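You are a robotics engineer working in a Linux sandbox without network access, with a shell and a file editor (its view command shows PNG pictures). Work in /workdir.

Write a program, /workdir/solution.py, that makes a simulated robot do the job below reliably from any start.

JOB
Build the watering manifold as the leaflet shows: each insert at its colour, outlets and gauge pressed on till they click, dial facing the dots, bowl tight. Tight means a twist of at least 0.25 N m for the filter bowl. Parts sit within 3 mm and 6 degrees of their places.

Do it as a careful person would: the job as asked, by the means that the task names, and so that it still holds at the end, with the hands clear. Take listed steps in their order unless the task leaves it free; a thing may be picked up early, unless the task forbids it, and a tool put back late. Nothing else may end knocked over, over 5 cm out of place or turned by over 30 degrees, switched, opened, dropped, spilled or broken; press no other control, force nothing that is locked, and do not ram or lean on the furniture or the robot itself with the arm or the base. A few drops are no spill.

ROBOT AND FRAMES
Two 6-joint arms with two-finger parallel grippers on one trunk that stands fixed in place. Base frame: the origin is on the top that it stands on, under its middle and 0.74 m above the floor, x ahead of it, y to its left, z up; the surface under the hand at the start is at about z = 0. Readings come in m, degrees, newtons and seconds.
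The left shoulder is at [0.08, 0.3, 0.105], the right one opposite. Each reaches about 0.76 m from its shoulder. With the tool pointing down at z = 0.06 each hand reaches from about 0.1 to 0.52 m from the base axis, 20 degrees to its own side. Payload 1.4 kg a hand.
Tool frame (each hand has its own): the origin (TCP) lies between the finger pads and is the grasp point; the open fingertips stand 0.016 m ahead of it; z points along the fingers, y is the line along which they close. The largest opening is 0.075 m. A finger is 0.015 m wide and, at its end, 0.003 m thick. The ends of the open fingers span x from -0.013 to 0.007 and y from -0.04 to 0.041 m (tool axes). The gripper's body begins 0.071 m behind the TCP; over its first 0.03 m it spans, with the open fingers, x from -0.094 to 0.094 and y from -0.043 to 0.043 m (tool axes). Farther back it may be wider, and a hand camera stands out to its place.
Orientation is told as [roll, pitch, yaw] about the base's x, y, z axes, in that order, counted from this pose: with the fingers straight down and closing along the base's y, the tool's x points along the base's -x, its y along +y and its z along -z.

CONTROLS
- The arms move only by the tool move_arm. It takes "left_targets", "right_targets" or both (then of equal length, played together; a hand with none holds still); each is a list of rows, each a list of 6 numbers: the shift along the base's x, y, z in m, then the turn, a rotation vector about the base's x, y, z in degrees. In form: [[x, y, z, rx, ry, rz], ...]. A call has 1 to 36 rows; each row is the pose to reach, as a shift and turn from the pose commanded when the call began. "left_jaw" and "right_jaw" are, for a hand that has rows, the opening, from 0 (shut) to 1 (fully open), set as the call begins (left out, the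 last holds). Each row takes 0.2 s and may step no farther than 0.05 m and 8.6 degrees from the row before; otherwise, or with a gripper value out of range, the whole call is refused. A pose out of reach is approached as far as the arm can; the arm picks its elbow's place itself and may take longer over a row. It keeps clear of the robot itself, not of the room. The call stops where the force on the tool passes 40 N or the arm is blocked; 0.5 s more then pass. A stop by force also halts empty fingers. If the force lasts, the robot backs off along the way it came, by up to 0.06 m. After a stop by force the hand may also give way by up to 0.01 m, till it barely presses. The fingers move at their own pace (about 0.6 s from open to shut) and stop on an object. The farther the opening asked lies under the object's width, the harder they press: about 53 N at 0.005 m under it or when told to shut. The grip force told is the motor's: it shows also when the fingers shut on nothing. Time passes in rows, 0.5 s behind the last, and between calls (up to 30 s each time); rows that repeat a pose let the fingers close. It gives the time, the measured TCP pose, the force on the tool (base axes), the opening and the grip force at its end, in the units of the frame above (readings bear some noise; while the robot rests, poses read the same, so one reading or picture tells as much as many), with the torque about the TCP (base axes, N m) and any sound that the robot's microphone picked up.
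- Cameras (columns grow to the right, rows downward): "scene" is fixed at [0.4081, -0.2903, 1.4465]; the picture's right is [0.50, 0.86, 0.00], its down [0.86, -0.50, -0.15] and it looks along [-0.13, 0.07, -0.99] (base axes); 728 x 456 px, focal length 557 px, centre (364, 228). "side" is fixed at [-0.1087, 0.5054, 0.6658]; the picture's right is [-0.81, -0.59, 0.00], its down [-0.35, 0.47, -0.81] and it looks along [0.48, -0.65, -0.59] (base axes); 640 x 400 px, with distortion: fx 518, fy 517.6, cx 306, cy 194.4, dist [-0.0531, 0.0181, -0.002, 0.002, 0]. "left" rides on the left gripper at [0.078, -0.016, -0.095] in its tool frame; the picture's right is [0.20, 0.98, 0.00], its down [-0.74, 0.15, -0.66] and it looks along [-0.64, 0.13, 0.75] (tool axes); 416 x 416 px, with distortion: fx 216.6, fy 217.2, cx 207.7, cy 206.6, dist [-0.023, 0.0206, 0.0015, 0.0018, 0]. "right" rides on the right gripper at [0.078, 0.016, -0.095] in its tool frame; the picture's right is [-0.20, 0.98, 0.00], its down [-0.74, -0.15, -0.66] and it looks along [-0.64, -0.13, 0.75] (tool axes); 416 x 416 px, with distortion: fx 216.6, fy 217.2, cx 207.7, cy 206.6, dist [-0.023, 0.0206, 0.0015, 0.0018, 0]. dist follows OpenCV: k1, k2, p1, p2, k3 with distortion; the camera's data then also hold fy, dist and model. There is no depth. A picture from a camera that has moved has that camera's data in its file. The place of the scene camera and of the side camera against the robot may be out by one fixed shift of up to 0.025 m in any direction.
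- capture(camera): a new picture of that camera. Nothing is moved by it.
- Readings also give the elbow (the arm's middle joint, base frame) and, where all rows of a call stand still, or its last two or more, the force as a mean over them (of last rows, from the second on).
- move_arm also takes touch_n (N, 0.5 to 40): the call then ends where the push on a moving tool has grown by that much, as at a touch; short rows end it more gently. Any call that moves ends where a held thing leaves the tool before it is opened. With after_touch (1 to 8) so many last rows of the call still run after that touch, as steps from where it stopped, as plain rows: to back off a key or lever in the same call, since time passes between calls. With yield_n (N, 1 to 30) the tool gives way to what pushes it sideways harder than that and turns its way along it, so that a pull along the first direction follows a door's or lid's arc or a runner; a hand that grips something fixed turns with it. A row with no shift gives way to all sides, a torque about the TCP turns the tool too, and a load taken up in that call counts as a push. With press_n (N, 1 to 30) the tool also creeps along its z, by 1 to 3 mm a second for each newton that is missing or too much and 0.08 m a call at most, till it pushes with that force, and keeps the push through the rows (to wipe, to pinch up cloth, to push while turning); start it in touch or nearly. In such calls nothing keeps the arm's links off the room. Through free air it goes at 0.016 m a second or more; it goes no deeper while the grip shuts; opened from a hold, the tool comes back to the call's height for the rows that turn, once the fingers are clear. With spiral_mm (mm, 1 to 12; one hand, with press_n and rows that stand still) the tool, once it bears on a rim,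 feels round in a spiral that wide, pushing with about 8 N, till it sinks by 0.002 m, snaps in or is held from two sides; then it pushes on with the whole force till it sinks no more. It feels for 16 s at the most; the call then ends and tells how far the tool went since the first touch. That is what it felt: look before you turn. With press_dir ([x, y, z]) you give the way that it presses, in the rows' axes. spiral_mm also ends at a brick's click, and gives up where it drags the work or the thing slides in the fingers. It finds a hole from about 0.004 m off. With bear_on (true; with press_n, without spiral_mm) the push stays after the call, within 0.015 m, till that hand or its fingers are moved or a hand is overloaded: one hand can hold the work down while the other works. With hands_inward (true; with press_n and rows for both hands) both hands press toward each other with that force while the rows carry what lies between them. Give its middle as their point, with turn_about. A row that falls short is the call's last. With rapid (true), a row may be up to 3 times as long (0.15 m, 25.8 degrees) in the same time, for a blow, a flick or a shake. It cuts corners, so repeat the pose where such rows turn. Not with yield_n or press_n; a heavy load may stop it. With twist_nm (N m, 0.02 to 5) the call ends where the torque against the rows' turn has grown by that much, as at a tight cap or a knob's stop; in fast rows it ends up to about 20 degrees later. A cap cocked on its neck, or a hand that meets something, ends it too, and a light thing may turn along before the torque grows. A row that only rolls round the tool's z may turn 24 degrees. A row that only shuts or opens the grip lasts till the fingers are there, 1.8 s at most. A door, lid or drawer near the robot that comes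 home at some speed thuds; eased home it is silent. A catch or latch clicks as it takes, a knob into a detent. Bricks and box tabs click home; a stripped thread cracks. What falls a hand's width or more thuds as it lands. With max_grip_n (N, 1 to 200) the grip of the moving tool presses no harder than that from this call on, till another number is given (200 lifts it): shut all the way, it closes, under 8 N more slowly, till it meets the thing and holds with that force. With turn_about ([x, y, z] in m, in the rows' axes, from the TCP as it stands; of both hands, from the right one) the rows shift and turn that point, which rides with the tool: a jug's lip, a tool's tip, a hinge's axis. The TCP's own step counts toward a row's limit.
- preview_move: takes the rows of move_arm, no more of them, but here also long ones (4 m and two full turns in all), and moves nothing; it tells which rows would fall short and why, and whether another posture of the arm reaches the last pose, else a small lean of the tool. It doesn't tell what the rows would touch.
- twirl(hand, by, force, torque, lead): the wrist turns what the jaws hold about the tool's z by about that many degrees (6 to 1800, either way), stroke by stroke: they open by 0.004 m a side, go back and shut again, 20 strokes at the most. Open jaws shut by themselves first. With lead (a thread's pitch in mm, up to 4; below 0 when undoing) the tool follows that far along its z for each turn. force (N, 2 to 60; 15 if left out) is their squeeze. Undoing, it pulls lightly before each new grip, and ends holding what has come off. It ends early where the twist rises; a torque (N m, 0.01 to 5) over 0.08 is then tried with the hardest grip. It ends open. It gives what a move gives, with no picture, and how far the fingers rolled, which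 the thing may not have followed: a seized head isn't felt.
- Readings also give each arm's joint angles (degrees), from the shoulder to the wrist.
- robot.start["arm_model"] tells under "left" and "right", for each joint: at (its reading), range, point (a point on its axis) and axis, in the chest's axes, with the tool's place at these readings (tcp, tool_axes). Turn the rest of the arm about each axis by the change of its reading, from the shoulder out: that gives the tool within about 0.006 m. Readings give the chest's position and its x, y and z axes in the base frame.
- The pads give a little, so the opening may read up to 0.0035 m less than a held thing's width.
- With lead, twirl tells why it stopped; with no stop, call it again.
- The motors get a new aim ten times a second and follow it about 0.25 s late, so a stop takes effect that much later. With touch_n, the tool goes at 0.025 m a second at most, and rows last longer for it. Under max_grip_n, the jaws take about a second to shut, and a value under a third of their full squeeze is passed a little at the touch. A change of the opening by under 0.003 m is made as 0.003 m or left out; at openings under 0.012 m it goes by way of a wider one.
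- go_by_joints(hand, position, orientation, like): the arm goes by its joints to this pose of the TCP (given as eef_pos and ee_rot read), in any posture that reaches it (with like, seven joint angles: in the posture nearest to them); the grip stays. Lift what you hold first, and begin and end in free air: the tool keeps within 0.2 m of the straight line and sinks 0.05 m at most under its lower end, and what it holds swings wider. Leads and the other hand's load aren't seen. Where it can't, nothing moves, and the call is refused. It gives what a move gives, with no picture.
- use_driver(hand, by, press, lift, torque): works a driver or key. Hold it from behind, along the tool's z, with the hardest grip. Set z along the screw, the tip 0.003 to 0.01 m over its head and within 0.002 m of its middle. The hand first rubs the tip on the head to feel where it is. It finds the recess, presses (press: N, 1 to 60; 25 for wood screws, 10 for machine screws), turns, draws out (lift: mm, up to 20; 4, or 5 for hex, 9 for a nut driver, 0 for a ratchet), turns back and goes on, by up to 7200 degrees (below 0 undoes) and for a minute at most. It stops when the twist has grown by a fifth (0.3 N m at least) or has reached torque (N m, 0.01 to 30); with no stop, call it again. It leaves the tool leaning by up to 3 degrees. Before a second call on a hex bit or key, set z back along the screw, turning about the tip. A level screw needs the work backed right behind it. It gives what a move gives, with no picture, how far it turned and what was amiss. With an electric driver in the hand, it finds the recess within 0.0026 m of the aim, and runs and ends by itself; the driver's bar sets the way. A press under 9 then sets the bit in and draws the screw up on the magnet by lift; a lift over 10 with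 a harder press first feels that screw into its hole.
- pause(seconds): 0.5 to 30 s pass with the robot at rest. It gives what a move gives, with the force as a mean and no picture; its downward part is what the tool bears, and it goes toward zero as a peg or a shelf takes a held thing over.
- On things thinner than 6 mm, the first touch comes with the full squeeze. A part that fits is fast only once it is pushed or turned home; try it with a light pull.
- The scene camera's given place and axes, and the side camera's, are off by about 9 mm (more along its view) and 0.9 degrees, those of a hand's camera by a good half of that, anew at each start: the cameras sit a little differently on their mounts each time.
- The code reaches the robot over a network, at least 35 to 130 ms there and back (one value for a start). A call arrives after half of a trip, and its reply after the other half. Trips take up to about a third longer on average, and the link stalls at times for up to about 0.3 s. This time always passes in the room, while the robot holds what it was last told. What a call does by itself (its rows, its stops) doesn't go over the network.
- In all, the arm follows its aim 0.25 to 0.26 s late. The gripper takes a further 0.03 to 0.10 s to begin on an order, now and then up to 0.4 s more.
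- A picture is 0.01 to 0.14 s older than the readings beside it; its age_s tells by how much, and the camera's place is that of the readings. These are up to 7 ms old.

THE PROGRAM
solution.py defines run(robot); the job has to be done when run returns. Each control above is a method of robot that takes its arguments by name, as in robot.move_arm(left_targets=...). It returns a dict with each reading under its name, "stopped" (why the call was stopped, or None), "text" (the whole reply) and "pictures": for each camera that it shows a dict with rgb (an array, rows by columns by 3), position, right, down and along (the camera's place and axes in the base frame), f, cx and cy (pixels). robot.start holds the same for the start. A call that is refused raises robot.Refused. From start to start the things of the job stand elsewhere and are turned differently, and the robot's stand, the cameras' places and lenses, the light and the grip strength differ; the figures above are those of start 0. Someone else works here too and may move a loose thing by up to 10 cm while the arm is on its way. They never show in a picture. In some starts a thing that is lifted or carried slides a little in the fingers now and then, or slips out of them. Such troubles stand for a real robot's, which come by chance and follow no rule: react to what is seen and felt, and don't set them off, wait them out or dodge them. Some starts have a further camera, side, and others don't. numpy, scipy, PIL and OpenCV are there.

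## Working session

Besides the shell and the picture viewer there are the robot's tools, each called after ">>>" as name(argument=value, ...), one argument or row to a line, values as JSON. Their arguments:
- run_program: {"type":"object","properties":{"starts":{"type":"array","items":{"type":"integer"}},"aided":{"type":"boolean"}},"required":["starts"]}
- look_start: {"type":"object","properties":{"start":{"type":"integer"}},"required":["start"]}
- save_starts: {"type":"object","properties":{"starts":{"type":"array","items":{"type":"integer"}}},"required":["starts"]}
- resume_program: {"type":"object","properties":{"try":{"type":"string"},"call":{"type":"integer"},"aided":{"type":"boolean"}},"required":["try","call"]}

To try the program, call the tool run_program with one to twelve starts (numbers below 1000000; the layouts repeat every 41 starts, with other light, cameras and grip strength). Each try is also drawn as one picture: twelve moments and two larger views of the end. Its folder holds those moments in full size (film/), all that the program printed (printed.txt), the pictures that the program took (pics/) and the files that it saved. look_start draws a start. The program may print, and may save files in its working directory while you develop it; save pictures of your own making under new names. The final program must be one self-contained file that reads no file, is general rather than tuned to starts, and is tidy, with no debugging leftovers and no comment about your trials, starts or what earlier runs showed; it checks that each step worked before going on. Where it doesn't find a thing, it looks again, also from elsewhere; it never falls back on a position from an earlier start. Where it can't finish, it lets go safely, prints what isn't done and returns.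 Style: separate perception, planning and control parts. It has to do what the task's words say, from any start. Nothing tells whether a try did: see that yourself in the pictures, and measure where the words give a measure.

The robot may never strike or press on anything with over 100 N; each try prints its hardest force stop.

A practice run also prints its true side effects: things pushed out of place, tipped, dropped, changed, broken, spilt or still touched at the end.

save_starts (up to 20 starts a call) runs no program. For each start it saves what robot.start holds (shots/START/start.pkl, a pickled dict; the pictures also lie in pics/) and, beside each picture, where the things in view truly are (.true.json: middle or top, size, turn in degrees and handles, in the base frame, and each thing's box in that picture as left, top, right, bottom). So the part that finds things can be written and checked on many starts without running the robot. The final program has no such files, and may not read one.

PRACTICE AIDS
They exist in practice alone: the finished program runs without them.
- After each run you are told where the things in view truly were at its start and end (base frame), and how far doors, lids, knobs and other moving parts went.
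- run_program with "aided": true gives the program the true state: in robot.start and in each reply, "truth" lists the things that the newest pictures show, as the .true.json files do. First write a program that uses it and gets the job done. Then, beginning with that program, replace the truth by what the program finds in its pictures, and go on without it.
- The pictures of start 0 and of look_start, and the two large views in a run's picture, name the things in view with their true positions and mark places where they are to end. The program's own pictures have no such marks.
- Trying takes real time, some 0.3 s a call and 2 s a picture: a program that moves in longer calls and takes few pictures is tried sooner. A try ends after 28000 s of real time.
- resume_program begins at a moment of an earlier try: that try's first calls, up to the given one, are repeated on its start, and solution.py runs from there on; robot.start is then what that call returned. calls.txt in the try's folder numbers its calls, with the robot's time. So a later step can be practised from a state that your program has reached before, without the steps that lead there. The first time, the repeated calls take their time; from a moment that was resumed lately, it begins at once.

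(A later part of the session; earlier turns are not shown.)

```bash
cd /workdir && sed -n 420,800p src/c_perception.py
```

```text
    def edges(seen, tool, reach):
        return marked_edges(seen, place(tool, points), tangents, outward, np.ones_like(points), reach)

    fit = fit_pose([view], edges, shift(*best), spread((3.5, 3.5, 6), 0.35, nominal), nominal[:3, 3],
                   (4, 3, 2, 2), np.eye(4))
    return inverse(fit.pose) @ nominal if fit.support > 0.7 * len(points) else None


def find_board(view):
    """The board's pose from an overview, in which it may stand anywhere on the bench."""
    about = BOARD.middle * (1, 1, 0)
    poses = [flat(330, -200, yaw) @ shift(*-about) for yaw in range(0, 360, 6)]
    pose = match(view, BOARD, poses, 360, 7)[0][1]
    pose = match(view, BOARD, [nudged(pose, (0, 0, 0, 0, 0, yaw), place(pose, about)) for yaw in range(-4, 5)], 12, 2.5)
    return fit_pose([view], board_edges, pose[0][1], spread((30, 30, 20), (0.7, 0.7, 10)), about, (3, 2, 1.5, 1.5))


def sight_board(view, board, pivot, doubt):
    """The board as a hand camera shows it, if it is within doubt mm of its expected pose; else None."""
    local = place(inverse(board), pivot)
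    prior = spread(doubt, doubt / 6 + 0.5)
    starts = [board]
    if doubt > 8:
        poses = [nudged(board, (0, 0, z, 0, 0, yaw), pivot) for z in (-10, 0, 10) for yaw in range(-10, 11, 2)]
        starts += [pose for _, pose in match(view, BOARD, poses, doubt, 3)[:4]]
    reaches = (9, 7, 5, 4, 3, 2, 2) if doubt > 8 else (5, 3, 2, 2)
    fit = max((fit_pose([view], board_edges, start, prior, local, reaches) for start in starts),
              key=lambda candidate: candidate.support)
    return fit if fit.support > 60 and fit.share > 0.55 else None


class Calibration:
    """How an arm truly stands for given readings, learnt from sightings of the board.

    The unknowns are the joints' offsets, their sag under the arm's weight, the place of the
    arm's foot, and the camera's place on its mount.
    """
    GUESS = np.r_[np.zeros(6), 0.2, 1.0, 0.4, np.zeros(9)]
    DOUBT = np.r_[3, 3, 3, 4, 4, 4, 0.2, 0.4, 0.3, 10, 10, 1.5, 3.5, 3.5, 6, 0.35, 0.35, 0.35]

    def __init__(self, side, mount):
        self.side, self.base_mount = side, mount
        self.values, self.doubt = self.GUESS.copy(), self.DOUBT.copy()
        self.sightings = []

    def set_mount(self, mount):
        self.base_mount = mount
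        self.values[12:], self.doubt[12:] = 0, (0.8, 0.8, 0.8, 0.3, 0.3, 0.3)

    @property
    def mount(self):
        return nudged(self.base_mount, self.values[12:])

    def error(self, joints):
        upper, hand, bend = joints[..., 1] * RAD, joints[..., 1:4].sum(-1) * RAD, joints[..., 4] * RAD
        load = np.stack([np.sin(upper), np.sin(hand) * np.cos(bend), np.sin(bend) * np.cos(hand)], -1)
        return self.values[:6] + load * self.values[6:9] @ np.eye(6)[[1, 3, 4]]

    def tool(self, read):
        return shift(*self.values[9:12]) @ forward(self.side, read + self.error(read))

    def readings_for(self, tool):
        """The joint readings at which the tool has this pose."""
        joints = solve_joints(self.side, shift(*-self.values[9:12]) @ tool)
        return joints - self.error(joints - self.error(joints))

    def add(self, read, view, fit, pivot):
        noise = np.linalg.inv(fit.information + spread(30, 10)) + np.linalg.inv(spread(0.45, 0.25))
        weight = np.linalg.cholesky(np.linalg.inv(noise)).T
        self.sightings.append((read, inverse(view.pose) @ fit.pose, pivot, weight))

    def solve(self, board, leading):
        """Fits the unknowns. The leading arm's swing defines the world, so it places the board too."""
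        doubt = np.r_[self.doubt, (60, 60, 10) if leading else (1e-3,) * 3]
        if leading:
            doubt[[0, 9, 10]] = 1e-3

        def moved(scaled):
            step = scaled * doubt
            self.values = self.GUESS + step[:-3]
            return board @ flat(*step[-3:])

        def misfit(scaled):
            now, mount = moved(scaled), self.mount
            errors = [weight @ gap(now, self.tool(read) @ mount @ seen, pivot)
                      for read, seen, pivot, weight in self.sightings]
            return np.concatenate([scaled] + [error / (1 + error @ error / 30) ** 0.25 for error in errors])

        return moved(least_squares(misfit, np.r_[self.values - self.GUESS, 0, 0, 0] / doubt, xtol=1e-4, ftol=1e-4).x)


def hide_arm(view, side, joints, margin):
    """Hides the grey pixels on an arm's foot, links and hand; margin is in mm."""
    links = link_poses(side, joints)
    foot = ARM_BASE[side] * (1, 1, 0)
    bends = [foot, links[1][:3, 3], links[2][:3, 3], place(links[2], (-60, 0, 60)), links[3][:3, 3], links[4][:3, 3]]
    ball = np.vstack([place(turn(axis, 90), circle(48 + margin, count=8)) for axis in range(3)])
    blocks = [np.vstack([a + ball, b + ball]) for a, b in zip(bends, bends[1:])]
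    for pose, low, high in ((shift(*foot), (-38, -102, 0), (38, 102, 20)), (links[-1], (-95, -60, -166), (8, 60, -45)),
                            (links[-1], (-20, -45, -45), (8, 45, 16)), (links[-1], (0, -36, -135), (103, 36, -80))):
        blocks.append(place(pose, corners(np.subtract(low, margin), np.add(high, margin))))
    hide_grey(view, blocks)


def hide_grey(view, blocks):
    covered = np.zeros(view.open.shape, np.uint8)
    for points in blocks:
        if view.in_front(points).all():
            fill_hull(covered, view.project(points), 1)
    grey = np.max([view.evidence(material) for material in ("dark", "white", "steel", "glass")], axis=0) > -0.5
    view.open[(covered > 0) & (cv2.dilate(grey.astype(np.uint8), np.ones((3, 3), np.uint8)) > 0)] = 0


def hide_robot(view, postures, margin):
    for side, joints in postures.items():
        hide_arm(view, side, joints, margin)
    ring = circle(55 + margin, count=12)
    hide_grey(view, [np.vstack([low + ring, high + ring]) for low, high in zip(MAST, MAST[1:])])


def hide_surroundings(view, board):
    """Hides what lies beyond the work area."""
    rows, columns = np.nonzero(view.open)
    ground = place(inverse(board), view.on_plane(np.c_[columns, rows], 20))[:, :2]
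    view.open[rows, columns] = ((ground > WORK_AREA[0]) & (ground < WORK_AREA[1])).all(1)


# ----- Finding the things on the bench. -----

def find_large(view, kind, board):
    """The leaflet behind the board, or the tool case or the hose beside it; None if it isn't seen."""
    shape = SHAPES[kind]
    ahead, reach, yaws, least = {"leaflet": (220, 280, range(-30, 31, 10), 30000), "hose": (0, 620, [0], 8000),
                                 "case": (0, 720, range(0, 180, 10), 20000)}[kind]
    _, pose = match(view, shape, [board @ flat(0, ahead, yaw) for yaw in yaws], reach, 10)[0]
    score, pose = match(view, shape, [pose @ turn(2, yaw) for yaw in range(-6, 7, 2)], 30, 4)[0]
    if score < least:
        return None
    return Thing(kind, fit_shape([view], shape, pose, spread((10, 10, 0.1), (0.01, 0.01, 3))).pose)


def explain(view, thing, margin):
    """Hides the pixels on and around a known thing that have its colours."""
    if not view.in_front(thing.middle)[0]:
        return
    pad = circle(1.5 + margin * view.focal[0] / length(thing.middle - view.eye), count=8)[:, :2]
    for piece in visible_pieces(thing.shape, thing.pose, view.eye):
        if piece.material in MATERIALS:
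            covered = np.zeros(view.open.shape, np.uint8)
            fill_hull(covered, (view.project(place(thing.pose, piece.points))[:, None] + pad).reshape(-1, 2), 1)
            alike = np.max([view.evidence(name) for name in LOOKALIKES.get(piece.material, [piece.material])], axis=0)
            view.open[(covered > 0) & (cv2.dilate((alike > -0.3).astype(np.uint8), np.ones((2, 2))) > 0)] = 0
    if thing.kind == "leaflet":
        view.hide(thing.middle + 0.97 * (thing.points - thing.middle), 0)


LOOKALIKES = {"glass": ("glass", "white", "steel"), "steel": ("steel", "white", "glass", "dark"),
              "white": ("white", "steel"), "brass": ("brass", "yellow", "orange"), "paint": ("paint", "green"),
              "dark": ("dark", "steel"), "orange": ("orange", "red", "brass"), "red": ("red", "orange")}

# For each kind: the materials that give it away, the size of their patch, and the agreement that it needs.
TELLTALES = {
    "strip": (("wood",), 70, 1.0), "holder": (("wood",), 45, 1.0), "rest": (("wood",), 36, 1.0),
    "bowl": (("blue",), 50, 1.5), "ring": (("red",), 70, 1.2), "screen": (("orange",), 24, 0.8),
    "gauge": (("steel", "white"), 36, 0.6), "outlet": (("glass", "dark"), 28, 0.5),
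    **{colour: ((colour,), 14, 1.0) for colour in COLOURS},
}


def blobs(view, kind, area, count):
    """The likeliest points, just over the bench, for a thing of this kind."""
    materials, size, _ = TELLTALES[kind]
    (x0, y0), (x1, y1) = area
    grid = np.dstack(np.meshgrid(np.arange(x0, x1, size / 6), np.arange(y0, y1, size / 6), 18))
    evidence = np.max([view.evidence(material) for material in materials], axis=0)
    strength = sample(np.maximum(evidence, -0.5) * view.open, view.project(grid), 0)
    strength = strength * ((grid - view.eye) @ view.pose[:3, 2] > 40)
    strength = cv2.GaussianBlur(strength, (0, 0), 1.8) - cv2.GaussianBlur(np.maximum(strength, 0), (0, 0), 6)
    peaks = (strength >= cv2.dilate(strength, np.ones((9, 9), np.uint8))) & (strength > 0.15)
    return grid[peaks][np.argsort(-strength[peaks])[:count]]


@functools.lru_cache(maxsize=None)
def stances(kind):
    """The ways in which a thing rests on a level top, each with how likely it is."""
    if kind not in PARTS or kind == "ring":
        return [(turn(2, yaw), 1) for yaw in range(0, {"strip": 180, "holder": 90}.get(kind, 1), 6)]
    yaws, tall = range(0, 360, 20), 2 * SHAPES[kind].middle[2]
    ways = [(turn(2, yaw), 1) for yaw in (yaws if kind == "gauge" else [0])]
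    ways += [(lying(kind, 0, 0, yaw, 0, flip), 0.8 if kind in COLOURS else 1)
             for yaw in yaws for flip in range(1 + (kind == "gauge"))]
    if kind in (*COLOURS, "bowl"):
        ways.append((shift(z=tall) @ turn(0, 180), 0.5))
    if kind in COLOURS:
        ways += [(shift(z=3) @ turn(2, yaw) @ turn(1, 40), 0.6) for yaw in range(0, 360, 30)]
    return ways


def tops_under(point, things, margin):
    """The heights of the flat wooden tops that lie under a point, and of the bench if it shows there."""
    tops, bare = [], True
    for thing in things:
        if thing.kind in ("board", "strip", "holder"):
            solid = thing.solids[0]
            outside = (np.abs(place(inverse(solid.pose), point)) - solid.half)[:2].max()
            tops += [2 * solid.half[2]] * int(outside < margin)
            bare &= outside > -margin
    return tops + [0.0] * int(bare)


def sockets(kind, things):
    """The points at which a part's foot stands in the thing that is made for it."""
    points = []
    for thing in things:
        if thing.kind == "strip" and kind in COLOURS:
            points += [place(thing.pose, (x, 0, STRIP_FLOOR)) for x in STRIP_HOLES]
        if thing.kind == "holder" and kind == "gauge":
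            points.append(place(thing.pose, (0, 0, HOLDER_FLOOR)))
    return points


@dataclass
class Sighting:
    thing: Thing
    score: float


def sight_thing(view, kind, point, things):
    """The best reading of a thing of this kind that shows near the point."""
    size = length(np.ptp(SHAPES[kind].points, axis=0))
    pixel = length(view.eye - point) / view.focal[0]
    cell, reach = max(size / 36, 0.7 * pixel), 6 + size / (3 if kind == "strip" else 4)
    levels = [(z, False) for z in tops_under(point, things, 30)] if kind in PARTS else [(0.0, False)]
    levels += [(RING_REST, False)] * (kind == "ring")
    holes = [hole for hole in sockets(kind, things) if length((hole - point)[:2]) < 45]
    levels += [(hole[2], True) for hole in holes[:1]]
    best = Sighting(None, 0.0)
    for z, sunk in levels:
        shape = Thing(kind, np.eye(4), sunk).shape
        ways = [(shift(z=z) @ pose, likely) for pose, likely in stances(kind) if not sunk or lean(pose) < 1]
        middles = [place(pose, shape.middle) for pose, _ in ways]
        poses = [shift(*view.on_plane(view.project([point]), middle[2])[0] - middle) @ pose
                 for middle, (pose, _) in zip(middles, ways)]
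        for (score, pose), (_, likely) in zip(match(view, shape, poses, reach, cell, False), ways):
            thing = Thing(kind, pose, sunk)
            if sunk:
                fits = min(length(hole - pose[:3, 3]) for hole in holes) < 3 + 1.5 * pixel
            else:
                fits = kind not in PARTS or z in (RING_REST, *tops_under(thing.middle, things, pixel))
            score *= (likely * (1.1 if sunk or z == RING_REST else 0.85 if z else 1)) ** min(pixel / 2, 1)
            if fits and score > best.score:
                best = Sighting(thing, score)
    if best.thing is not None and len(stances(kind)) > 1:
        thing = best.thing
        turned = [nudged(thing.pose, (0, 0, 0, 0, 0, yaw), thing.middle) for yaw in (0, -3, 3, -6, 6, -9, 9)]
        thing.pose = match(view, thing.shape, turned, 2 * cell, cell)[0][1]
    return best


def is_there(view, thing):
    quality, share = agreement(view, thing.shape, thing.pose)
    return share > 0.5 and quality > TELLTALES[thing.kind][2]


def find_things(view, wanted, known, area):
    """Finds up to so many things of each wanted kind, the plainest first, and hides them in the view."""
    found, missing = [], dict(wanted)
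    for _ in range(2):
        sightings = [sight_thing(view, kind, point, known)
                     for kind, count in missing.items() if count > 0 for point in blobs(view, kind, area, count + 2)]
        for thing in (seen.thing for seen in sorted(sightings, key=lambda seen: -seen.score) if seen.thing):
            if missing[thing.kind] > 0 and is_there(view, thing) and stands_out(view, thing.shape, thing.pose):
                thing.grain = length(thing.middle - view.eye) / view.focal[0]
                missing[thing.kind] -= 1
                found.append(thing)
                explain(view, thing, 1.5)
    return found


def refine(view, thing):
    """Fits a part that was found in a close picture; it may lean on something instead of lying flat."""
    shape = thing.shape
    resting = fit_shape([view], shape, thing.pose, spread((6, 6, 1), (0.5, 0.5, 8)), reaches=(4, 3, 2, 2))
    return resting


def refit(view, shape, pose, prior, starts):
    """The best of the fits that begin at the pose or, if that one is poor, at these steps from it."""
    fit = fit_shape([view], shape, pose, prior, reaches=(5, 3, 2, 2))
    if fit.share < 0.7:
        others = [fit_shape([view], shape, nudged(pose, step, place(pose, shape.middle)), prior, reaches=(5, 3, 2, 2))
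                  for step in starts]
        other = max(others, key=lambda candidate: candidate.support)
        fit = other if other.support > 1.2 * fit.support else fit
    return fit


def sight_load(view, kind, tool, hold):
    """Where a part is between the fingers, in which it may have slid or tipped."""
    steps = itertools.product((-5, 0, 5), (-4, 0, 4, 8), (-14, 0, 14))
    starts = [np.r_[tool[:3, :3] @ (x, 0, z), tool[:3, 1] * tip] for x, z, tip in steps]
    return refit(view, SHAPES[kind], tool @ hold, spread((2, 0.4, 2), (1, 4, 1), tool), starts)


class World:
    """What is known to be on the bench. A part that is in a hand is not in it."""

    def __init__(self, board):
        self.things = [Thing("board", board)]
        self.overview = None

    @property
    def board(self):
        return self.things[0].pose

    def loose(self, kind):
        return [thing for thing in self.things if thing.kind == kind and not thing.mounted]

    def solids(self, without=None):
        return [solid for thing in self.things if thing is not without for solid in thing.solids]

    def forget(self, thing):
        self.things = [other for other in self.things if other is not thing]

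    def move(self, pose):
        for thing in self.things:
            thing.pose = pose @ thing.pose

    def survey(self, view):
        """Takes in a picture of the whole bench."""
        explain(view, self.things[0], 1)
        for kind in LARGE:
            thing = find_large(view, kind, self.board)
            if thing is not None:
                self.things = [other for other in self.things if other.kind != kind] + [thing]
                explain(view, thing, 8)
        self.observe(view, place(self.board, (50, 50, 0)), 620, 2)
        self.overview = view

    def observe(self, view, centre, reach, margin, held=None):
        """Takes in what a picture shows within reach of the centre; what is fixed may be off by the margin."""
        area = (centre[:2] - reach, centre[:2] + reach)
        hide_surroundings(view, self.board)
        counts = {**PARTS, "rest": 1}
        for thing in self.things:
            if thing.mounted or thing.kind in ("board", *LARGE):
                explain(view, thing, margin)
                counts[thing.kind] = counts.get(thing.kind, 0) - 1
        if held is not None:
            counts[held] -= 1
        counts = {kind: count for kind, count in counts.items() if count > 0}
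        self.things = [thing for thing in self.things if not self.has_gone(view, thing)]
        for wanted in ({"strip": 1, "holder": 1}, counts):
            for thing in find_things(view, wanted, self.things, area):
                self.merge(thing, wanted[thing.kind])
            for thing in self.things:
                if thing.kind in wanted:
                    explain(view, thing, margin)

    def has_gone(self, view, thing):
        """Whether the picture plainly shows that a loose thing is not where it was."""
        if thing.mounted or thing.kind not in TELLTALES or not view.sees(thing.middle)[0]:
            return False
        pixel = length(thing.middle - view.eye) / view.focal[0]
        sight = np.linspace(thing.middle, view.eye, 60)[1:]
        if pixel > 1.5 * thing.grain + 1 or Room(self.solids(thing)).gaps(sight).min() < 5:
            return False
        _, pose = match(view, thing.shape, [thing.pose], 4 + 4 * max(pixel, thing.grain), max(pixel, 1))[0]
        return agreement(view, thing.shape, thing.pose)[1] > 0.7 and not is_there(view, Thing(thing.kind, pose, thing.sunk))

    def merge(self, thing, count):
        """Adds a sighting, unless a sharper one of the same thing is known; the oldest surplus goes."""
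        twins = [old for old in self.loose(thing.kind) if length((old.middle - thing.middle)[:2]) < 22]
        if any(old.grain < 0.6 * thing.grain and length((old.middle - thing.middle)[:2]) < 5 * thing.grain for old in twins):
            return
        self.things = [old for old in self.things if old not in twins] + [thing]
        for old in self.loose(thing.kind)[:-count]:
            self.things.remove(old)
```

```bash
cd /workdir && cat src/d_planning.py
```

```text
# ======================================================================================
# Planning
# ======================================================================================

# ----- The room that the robot takes. -----

def lattice(low, high, spacing):
    """Points on the faces of a box."""
    lines = [np.linspace(a, b, int(np.ceil((b - a) / spacing)) + 1) for a, b in zip(low, high)]
    points = np.array(list(itertools.product(*lines)))
    return points[(np.isclose(points, low) | np.isclose(points, high)).any(1)]


@functools.lru_cache(maxsize=None)
def hand_points(side, narrowest, widest):
    """Points of the hand in the tool frame, for a range of openings, and a margin for each."""
    points = []
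    for z in (16, 13, 9, 4, -2, -9, -17, -26, -38, -51, -64):
        back = max(-7 - (FINGER_TIP - z) * 88 / 67, -95)
        outer = widest / 2 + np.interp(-z, -FINGER_Z, FINGER_THICK)
        for x in np.linspace(back, 7, int((7 - back) / (4.5 + (FINGER_TIP - z) / 8)) + 2):
            points += [(x, sign * y, z) for sign in (-1, 1) for y in {narrowest / 2, widest / 2, outer}]
    aside = 16 if side == "right" else -16
    camera = [(x, aside + y, z) for x, z in ((86, -86), (101, -108), (90, -125), (62, -102), (35, -115))
              for y in (-18, 0, 18)]
    points = np.vstack([points, lattice((-92, -45, -130), (4, 45, -71), 20), camera])
    return points, 1 + 6 * np.minimum((FINGER_TIP - points[:, 2]) / 90, 1)


def limb_points(links):
    """Centres of balls of LIMB_RADIUS that hold the forearm and the wrist."""
    elbow, crank = links[2][:3, 3], place(links[2], (-60, 0, 60))
    return np.vstack([elbow, np.linspace(crank, links[3][:3, 3], 4), links[4][:3, 3], place(links[5], (0, 0, 30))])


LIMB_RADIUS = 42.0


def to_segment(points, start, end):
    line = end - start
    return length(points - start - np.outer(np.clip((points - start) @ line / (line @ line), 0, 1), line))


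def fixed_solids(board):
    """The walls, the arms' feet and the mast between them."""
    solids = [Solid(shift(*point), np.array([radius, radius, 45.0]), True)
              for point, radius in zip(MAST, (55, 40, 40, 40, 40, 40, 40, 90, 90))]
    solids += [Solid(board @ shift(*(WORK_AREA[1] + 130) * side), np.array([*(2000 - 1900 * side), 2000.0]))
               for side in np.eye(2)]
    for x, y, _ in ARM_BASE.values():
        solids += [Solid(shift(x, y, 10), np.array([42.0, 105, 12])),
                   Solid(shift(x, y, 70), np.array([58.0, 58, 70]), True)]
    return solids


def arm_solids(side, joints):
    links = link_poses(side, joints)
    balls = np.vstack([np.linspace(links[1][:3, 3], links[2][:3, 3], 4), limb_points(links)])
    return [Solid(shift(*ball), np.full(3, LIMB_RADIUS + 12), True) for ball in balls] + [
        Solid(links[-1] @ shift(-44, 0, -57), np.array([62.0, 70, 83])),
        Solid(links[-1] @ shift(60, 0, -105), np.array([55.0, 45, 35]))]


def clearances(arm, room, joints, hand):
    """Height of the hand over the bench, and the gaps of hand and arm to the room and to itself."""
    links = link_poses(arm.side, joints + arm.calibration.error(joints))
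    local, margins = hand
    foot = arm.calibration.values[9:12]
    points, limbs = place(links[-1], local), limb_points(links)
    own = min(to_segment(points, links[1][:3, 3], links[2][:3, 3]).min(), to_segment(points, *limbs[[1, 4]]).min())
    gaps = np.r_[room.gaps(points + foot, margins), room.gaps(limbs + foot, LIMB_RADIUS), own - LIMB_RADIUS]
    return min((points[:, 2] - margins).min(), limbs[:, 2].min() - LIMB_RADIUS) + foot[2], gaps


# ----- Routes through free air. -----

def raised(arm, joints, hand, height):
    """Joints that hold the hand's lowest point at the height, straight up if the arm can."""
    tool = arm.calibration.tool(joints)
    if place(tool, hand[0])[:, 2].min() >= height:
        return joints
    outward = unit((tool[:3, 3] - ARM_BASE[arm.side]) * (1, 1, 0))
    for tilt, back in sorted(itertools.product(range(0, 61, 5), range(0, 151, 25)), key=lambda way: way[0] + way[1] / 2):
        pose = nudged(tool, np.r_[-back * outward, tilt * np.cross(outward, UP)])
        option = arm.joints_for(shift(z=height - place(pose, hand[0])[:, 2].min()) @ pose)
        if joint_margin(option) > 1:
            return option
    return joints


def is_free(arm, room, path, hand, wanted):
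    """Whether the path keeps the wanted gap, or near its ends the gap that it has there."""
    steps = [path[0]]
    for start, end in zip(path, path[1:]):
        count = int(np.abs((end - start) * (1, 1, 1, 0.6, 0.5, 0.3)).max() / 2.5) + 1
        steps += list(np.linspace(start, end, count + 1)[1:])
    run = np.r_[0, np.cumsum(np.abs(np.diff(steps, axis=0)).max(1))]

    def least(joints):
        height, gaps = clearances(arm, room, joints, hand)
        return min(height, gaps.min())

    needed = np.minimum(wanted, np.minimum(least(steps[0]) + run / 2, least(steps[-1]) + (run[-1] - run) / 2) - 3)
    order = np.random.default_rng(0).permutation(len(steps))
    return all(least(steps[k]) >= needed[k] for k in order)


def plan_route(arm, room, goal, hand, cruise=95.0):
    """Joint waypoints from where the arm is to the goal: up, across and down. None if there is none."""
    start, random = arm.joints, np.random.default_rng(0)
    for wanted in (18, 8):
        for height in cruise + np.array([0, 35, 70, 120, 180]):
            first, last = raised(arm, start, hand, height), raised(arm, goal, hand, height)
            path = [start, first, raised(arm, (first + last) / 2, hand, height), last, goal]
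            if is_free(arm, room, path, hand, wanted):
                return path[1:]
        for scatter in np.linspace(5, 40, 120):
            first, last = (raised(arm, end, hand, random.uniform(0, cruise + 60)) for end in (start, goal))
            middle = np.clip((first + last) / 2 + random.normal(size=6) * scatter, JOINT_LOW + 3, JOINT_HIGH - 3)
            path = [start, first, raised(arm, middle, hand, cruise), last, goal]
            if is_free(arm, room, path, hand, wanted):
                return path[1:]
    return None


# ----- Places to look from and to wait at. -----

def aimed(arm, point, tools, distances):
    """Joints that put the point into the open part of the picture, and the lines of sight."""
    mount = arm.calibration.mount
    sights = tools[:, :3, :3] @ mount[:3, :3] @ unit(np.array([0.03, -0.36, 1]))
    tools[:, :3, 3] = point - sights * distances[:, None] - tools[:, :3, :3] @ mount[:3, 3]
    return arm.joints_for(tools), sights


def viewpoints(arm, room, point, hand, distances=(170, 210, 260, 330), slant=0.0, avoid=None):
    """Joint angles that show the point at about the slant from above, the handiest first."""
    radial = heading(point - ARM_BASE[arm.side])
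    options = np.array(list(itertools.product(distances, range(-105, 106, 15), range(-65, 36, 10), (-25, 0, 25))))
    tools = np.array([hand_pose(point, radial + yaw, pitch) @ turn(0, roll) for _, yaw, pitch, roll in options])
    joints, sights = aimed(arm, point, tools, options[:, 0])
    cost = (options[:, 0] / 50 + np.abs(np.arccos(-sights[:, 2]) / RAD - slant) / 12
            + length((joints - arm.joints) / 120) + np.abs(options[:, 3]) / 50)
    if avoid is not None:
        cost += 6 * np.exp(-length(sights - unit(point - avoid)) ** 2 / 0.25)
    reachable = np.flatnonzero(joint_margin(joints) > 3)
    for k in reachable[np.argsort(cost[reachable])]:
        height, gaps = clearances(arm, room, joints[k], hand)
        ray = point - np.outer(np.arange(30, options[k, 0], 8), sights[k])
        if height > 45 and gaps.min() > 20 and room.gaps(ray).min() > 6:
            yield joints[k]


def calibration_views(arm, room, board, hand, count=9):
    """Postures that show the board and differ much from one another, in the order of a short tour."""
    random = np.random.default_rng(1)
    points = place(board, random.uniform((-220, -10, 30), (80, -10, 30), (2500, 3)))
    tools = np.array([hand_pose(point, heading(point - ARM_BASE[arm.side]) + random.uniform(-100, 100),
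                                random.uniform(-55, 35)) @ turn(0, random.uniform(-30, 30)) for point in points])
    joints, sights = aimed(arm, points, tools, random.uniform(170, 300, len(points)))
    options = []
    for posture in joints[(joint_margin(joints) > 5) & (sights[:, 2] < -0.5)]:
        height, gaps = clearances(arm, room, posture, hand)
        if height > 85 and gaps.min() > 20:
            options.append(posture)
    if not options:
        return []
    options, weights = np.array(options), np.array([1.5, 1, 1, 1, 1.5, 0.6])
    plainest = np.argmin(np.abs(options[:, 4:]).sum(1) + np.abs(options[:, 1:4].sum(1) - 165))
    chosen = [options[plainest]]
    while len(chosen) < count:
        chosen.append(options[np.min([length((options - other) * weights) for other in chosen], axis=0).argmax()])
    tour = [chosen.pop(0)]
    while chosen:
        tour.append(chosen.pop(np.argmin(length(np.array(chosen) - tour[-1]))))
    return tour


def folded(swing):
    return np.array([swing, -35.0, 105, 80, 0, 0])


# ----- Where the parts go. -----

@dataclass(eq=False)
class Seat:
    """A part's place on the board: the height of its foot when it is home, and when it is just clear."""
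    kind: str
    x: float
    home: float
    clear: float
    name: str

    def pose(self, board):
        return board @ shift(self.x, 0, self.home)


def leaflet_steps():
    steps = [Seat(colour, x, 43, PORT_TOP, f"{colour} insert") for colour, x in zip(COLOURS, PORT_X)]
    steps += [Seat("outlet", x, 42, 71, f"outlet at the {colour} dot") for colour, x in zip(COLOURS, PORT_X)]
    return steps + [Seat("ring", HEAD_X, 42, NECK_TOP, "seal ring"),
                    Seat("screen", HEAD_X, 43, NECK_TOP, "filter screen"),
                    Seat("bowl", HEAD_X, 55, 115, "filter bowl"),
                    Seat("gauge", GAUGE_X, 44, GAUGE_PORT_TOP, "gauge")]


@dataclass(eq=False)
class Station:
    """A way for a part to rest. Any of the poses will do; the hand comes and goes from rise mm above."""
    poses: np.ndarray
    rise: float = 25.0
    cost: float = 0.0
    seat: Seat = None


def spins(kind, pose):
    """The poses that look the same as this one."""
    return np.array([pose @ turn(2, angle) for angle in ([0] if kind == "gauge" else range(0, 360, 15))])


def free_spots(world, room, count=7):
    """Points of the bench with bare room around them, spread over where the arms reach well."""
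    grid = np.dstack(np.meshgrid(np.arange(90.0, 560, 20), np.arange(-640.0, 400, 20), 0)).reshape(-1, 3)
    reach = np.min([length((grid - base)[:, :2]) for base in ARM_BASE.values()], axis=0)
    local = place(inverse(world.board), grid)[:, :2]
    inside = ((local > WORK_AREA[0] + 80) & (local < WORK_AREA[1] - 80)).all(1)
    grid = grid[inside & (reach > 170) & (reach < 450)]
    free = np.array([room.gaps(point[None] + 10 * UP, enough=110).min() for point in grid])
    view = world.overview
    cluttered = cv2.blur((~view.bare() * view.open).astype(np.float32), (25, 25))
    keep = (free > 62) & (sample(cluttered, view.project(grid)) < 0.05)
    grid, merit, spots = grid[keep], free[keep] - 0.05 * length(grid[keep] - world.board[:3, 3]), []
    while len(grid) and len(spots) < count:
        spots.append(grid[merit.argmax()])
        far = length(grid - spots[-1]) > 105
        grid, merit = grid[far], merit[far]
    return spots


def resting_stations(kind, world, spots, lying_too):
    """Where a part can be put down in order to take it again in another way."""
    stations = []
    for x, y, _ in spots:
        if kind != "gauge":
            stations.append(Station(spins(kind, flat(x, y, 0)), cost=1.5))
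        if lying_too and kind not in ("ring", "screen"):
            stations += [Station(spins(kind, lying(kind, x, y, yaw, 0, flip)), cost=2.0)
                         for yaw in range(0, 360, 30) for flip in range(1 + (kind == "gauge"))]
    if kind == "gauge":
        stations += [Station(spins(kind, world.board @ flat(GAUGE_X, 0, yaw, 47)), cost=2.0)
                     for yaw in range(20, 360, 20)]
    return stations


# ----- Grasps, and chains of them that bring a part to its place. -----

@dataclass(eq=False)
class Grasp:
    """hold is the part's pose in the tool frame."""
    hold: np.ndarray
    width: float
    opening: float
    cost: float = 0.0

    @property
    def tilt(self):
        """Of the hand against the part's axis; positive if that raises the camera."""
        return np.arctan2(self.hold[0, 2], -self.hold[2, 2]) / RAD


TIP, PAD, DEEP, DEEPEST = (1, 12.5), (-1, 10), (-5, 0), (-9, -14)
TILTS = (0, -12, -24, -34, -42, -50, -58, 12, 24, 34, 40, 46, 54, -70, -90, -110, 70, 90, 110)
# For each part: width, turn about its axis, and where on the axis which spot of the pads goes.
GRIPS = {
    **dict.fromkeys(COLOURS, [(17, 0, 20, PAD), (17, 0, 21, TIP), (17, 0, 24, TIP)]),
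    "outlet": [(30, 0, 26, PAD), (30, 0, 30, PAD), (30, 0, 22, DEEP)],
    "ring": [(56, 0, 4.5, (0, 13)), (56, 0, 5.5, (3, 14.5))],
    "screen": [(24, 0, 56, PAD), (24, 0, 42, PAD)],
    "bowl": [(49, 0, 52, PAD), (49, 0, 50, DEEP), (49, 0, 45, DEEPEST)],
    "gauge": [(20, spin, 45, PAD) for spin in (0, 180)]
             + [(44, spin, 45, pad) for spin in (90, -90) for pad in (PAD, TIP)],
}


@functools.lru_cache(maxsize=None)
def grasps_for(kind):
    grasps = []
    for rank, (width, spin, height, (x, z)) in enumerate(GRIPS[kind]):
        for tilt, (slack, extra) in itertools.product(TILTS, ((13, 0), (7, 0.8))):
            tool = flat(0, 0, spin, height) @ DOWN @ turn(1, tilt) @ shift(-x, 0, -z)
            grasps.append(Grasp(inverse(tool), width, width + slack, extra + 0.1 * rank))
    return grasps


def between_fingers(hold, meant):
    """Where closing fingers put a part that lay a little off the hold that was meant."""
    middle = place(inverse(meant), (0, 0, 10))
    return nudged(meant, gap(meant, hold, middle) * (1, 0, 1, 0, 1, 0), (0, 0, 10))


@dataclass
class Transfer:
    """One pick and one put, each as the pose of the tool, and the cost of the chain that it begins."""
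    arm: object
    grasp: Grasp
    pick: np.ndarray
    put: np.ndarray
    station: Station
    cost: float


def posture_costs(arm, station, grasps):
    """For each grasp and pose of a station: the tool's pose, the joints and how awkward they are."""
    tools = station.poses[None] @ np.array([inverse(grasp.hold) for grasp in grasps])[:, None]
    joints = arm.joints_for(tools)
    margin = np.minimum(joint_margin(joints), joint_margin(arm.joints_for(shift(z=station.rise) @ tools)))
    cost = 1.5 * np.exp(-margin / 4) + np.abs(joints[..., 5]) / 400 + 3 * np.abs(tools[..., 2, 1])
    if station.seat is not None:
        tilts = np.array([[grasp.tilt] for grasp in grasps])
        cost = cost + np.abs(tilts) / 60 + np.maximum(-tilts - 20, 0) / 25
    possible = (margin > 1.5) & (tools[..., 2, 2] < -0.4) & (np.abs(tools[..., 2, 1]) < 0.5)
    return tools, joints, np.where(possible, cost, np.inf)


def plan_transfer(kind, stations, arms, rooms, give=0.0, held=None):
    """The first transfer of the best chain from the first station to the last, or None.

    The chain is chosen by the cost of its postures; its clearances are then checked, and it
    is chosen anew until all its links have been checked. The hand may overlap things by give.
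    If the part is held already, held is the arm and the grasp that the chain begins with.
    """
    grasps = grasps_for(kind) + ([held[1]] if held else [])
    holds = list(itertools.product(range(len(arms)), range(len(grasps))))
    postures = [[posture_costs(arm, station, grasps) for arm in arms] for station in stations]
    costs = np.array([np.concatenate([cost.min(1) for _, _, cost in row]) for row in postures])
    hold_costs = np.array([2 + arms[a].reluctance + grasps[g].cost for a, g in holds])
    rest_costs = np.array([station.cost for station in stations])
    checked = {}
    if held:
        first = holds.index((arms.index(held[0]), len(grasps) - 1))
        costs[0] = np.inf
        costs[0, first], checked[0, first] = 0, None

    def check(node, hold):
        a, g = holds[hold]
        tools, joints, cost = (table[g] for table in postures[node][a])
        hand = hand_points(arms[a].side, grasps[g].width, grasps[g].opening)
        costs[node, hold], checked[node, hold] = np.inf, None
        for k in np.argsort(cost):
            if cost[k] >= costs[node, hold] - 0.1:
                break
            height, gaps = clearances(arms[a], rooms[a], joints[k], hand)
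            total = cost[k] + np.exp(-gaps / 4).sum()
            if height > -0.3 - give / 3 and gaps.min() > -give and total < costs[node, hold]:
                costs[node, hold], checked[node, hold] = total, tools[k]

    while True:
        to_go = np.r_[np.full(len(stations) - 1, np.inf), 0]
        for _ in range(4):
            putting = costs + (to_go + rest_costs)[:, None]
            putting[0] = np.inf
            picking = costs + hold_costs + putting.min(0)
            to_go[:-1] = picking.min(1)[:-1]
        if np.isinf(to_go[0]):
            return None
        node, links = 0, []
        while node != len(stations) - 1 and len(links) < 10:
            hold = picking[node].argmin()
            links += [(node, hold), (putting[:, hold].argmin(), hold)]
            node = links[-1][0]
        unchecked = [link for link in links if link not in checked]
        if not unchecked:
            a, g = holds[links[0][1]]
            transfer = Transfer(arms[a], grasps[g], checked[links[0]], checked[links[1]], stations[links[1][0]], to_go[0])
            transfer.chain = [(arms[holds[h][0]].side[0], round(grasps[holds[h][1]].tilt), round(lean(stations[n].poses[0]))) for n, h in links[1::2]]  #DBG
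            return transfer
        for link in set(unchecked):
            check(*link)


def room_for(arm, arms, world, without=None):
    """What an arm has to keep clear of, with the other arm where it waits."""
    others = [solid for other in arms if other is not arm for solid in arm_solids(other.side, other.waiting)]
    return Room(fixed_solids(world.board) + others + world.solids(without))


def plan_part(part, seat, arms, world, held=None):
    """The next transfer on a part's way to its seat: straight there if that is handy, else by way of the bench."""
    rooms = [room_for(arm, arms, world, part) for arm in arms]
    first = Station(spins(part.kind, part.pose))
    last = Station(spins(part.kind, seat.pose(world.board)), seat.clear - seat.home + 8, seat=seat)
    best = plan_transfer(part.kind, [first, last], arms, rooms, held=held)
    if best is not None and best.cost < 8:
        return best
    spots = free_spots(world, rooms[0])
    for lying_too, give, enough in ((False, 0, 12), (True, 0, np.inf), (True, 2, np.inf)):
        stations = [first, *resting_stations(part.kind, world, spots, lying_too), last]
        best = plan_transfer(part.kind, stations, arms, rooms, give, held)
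        if best is not None and best.cost < enough:
            break
    return best
```

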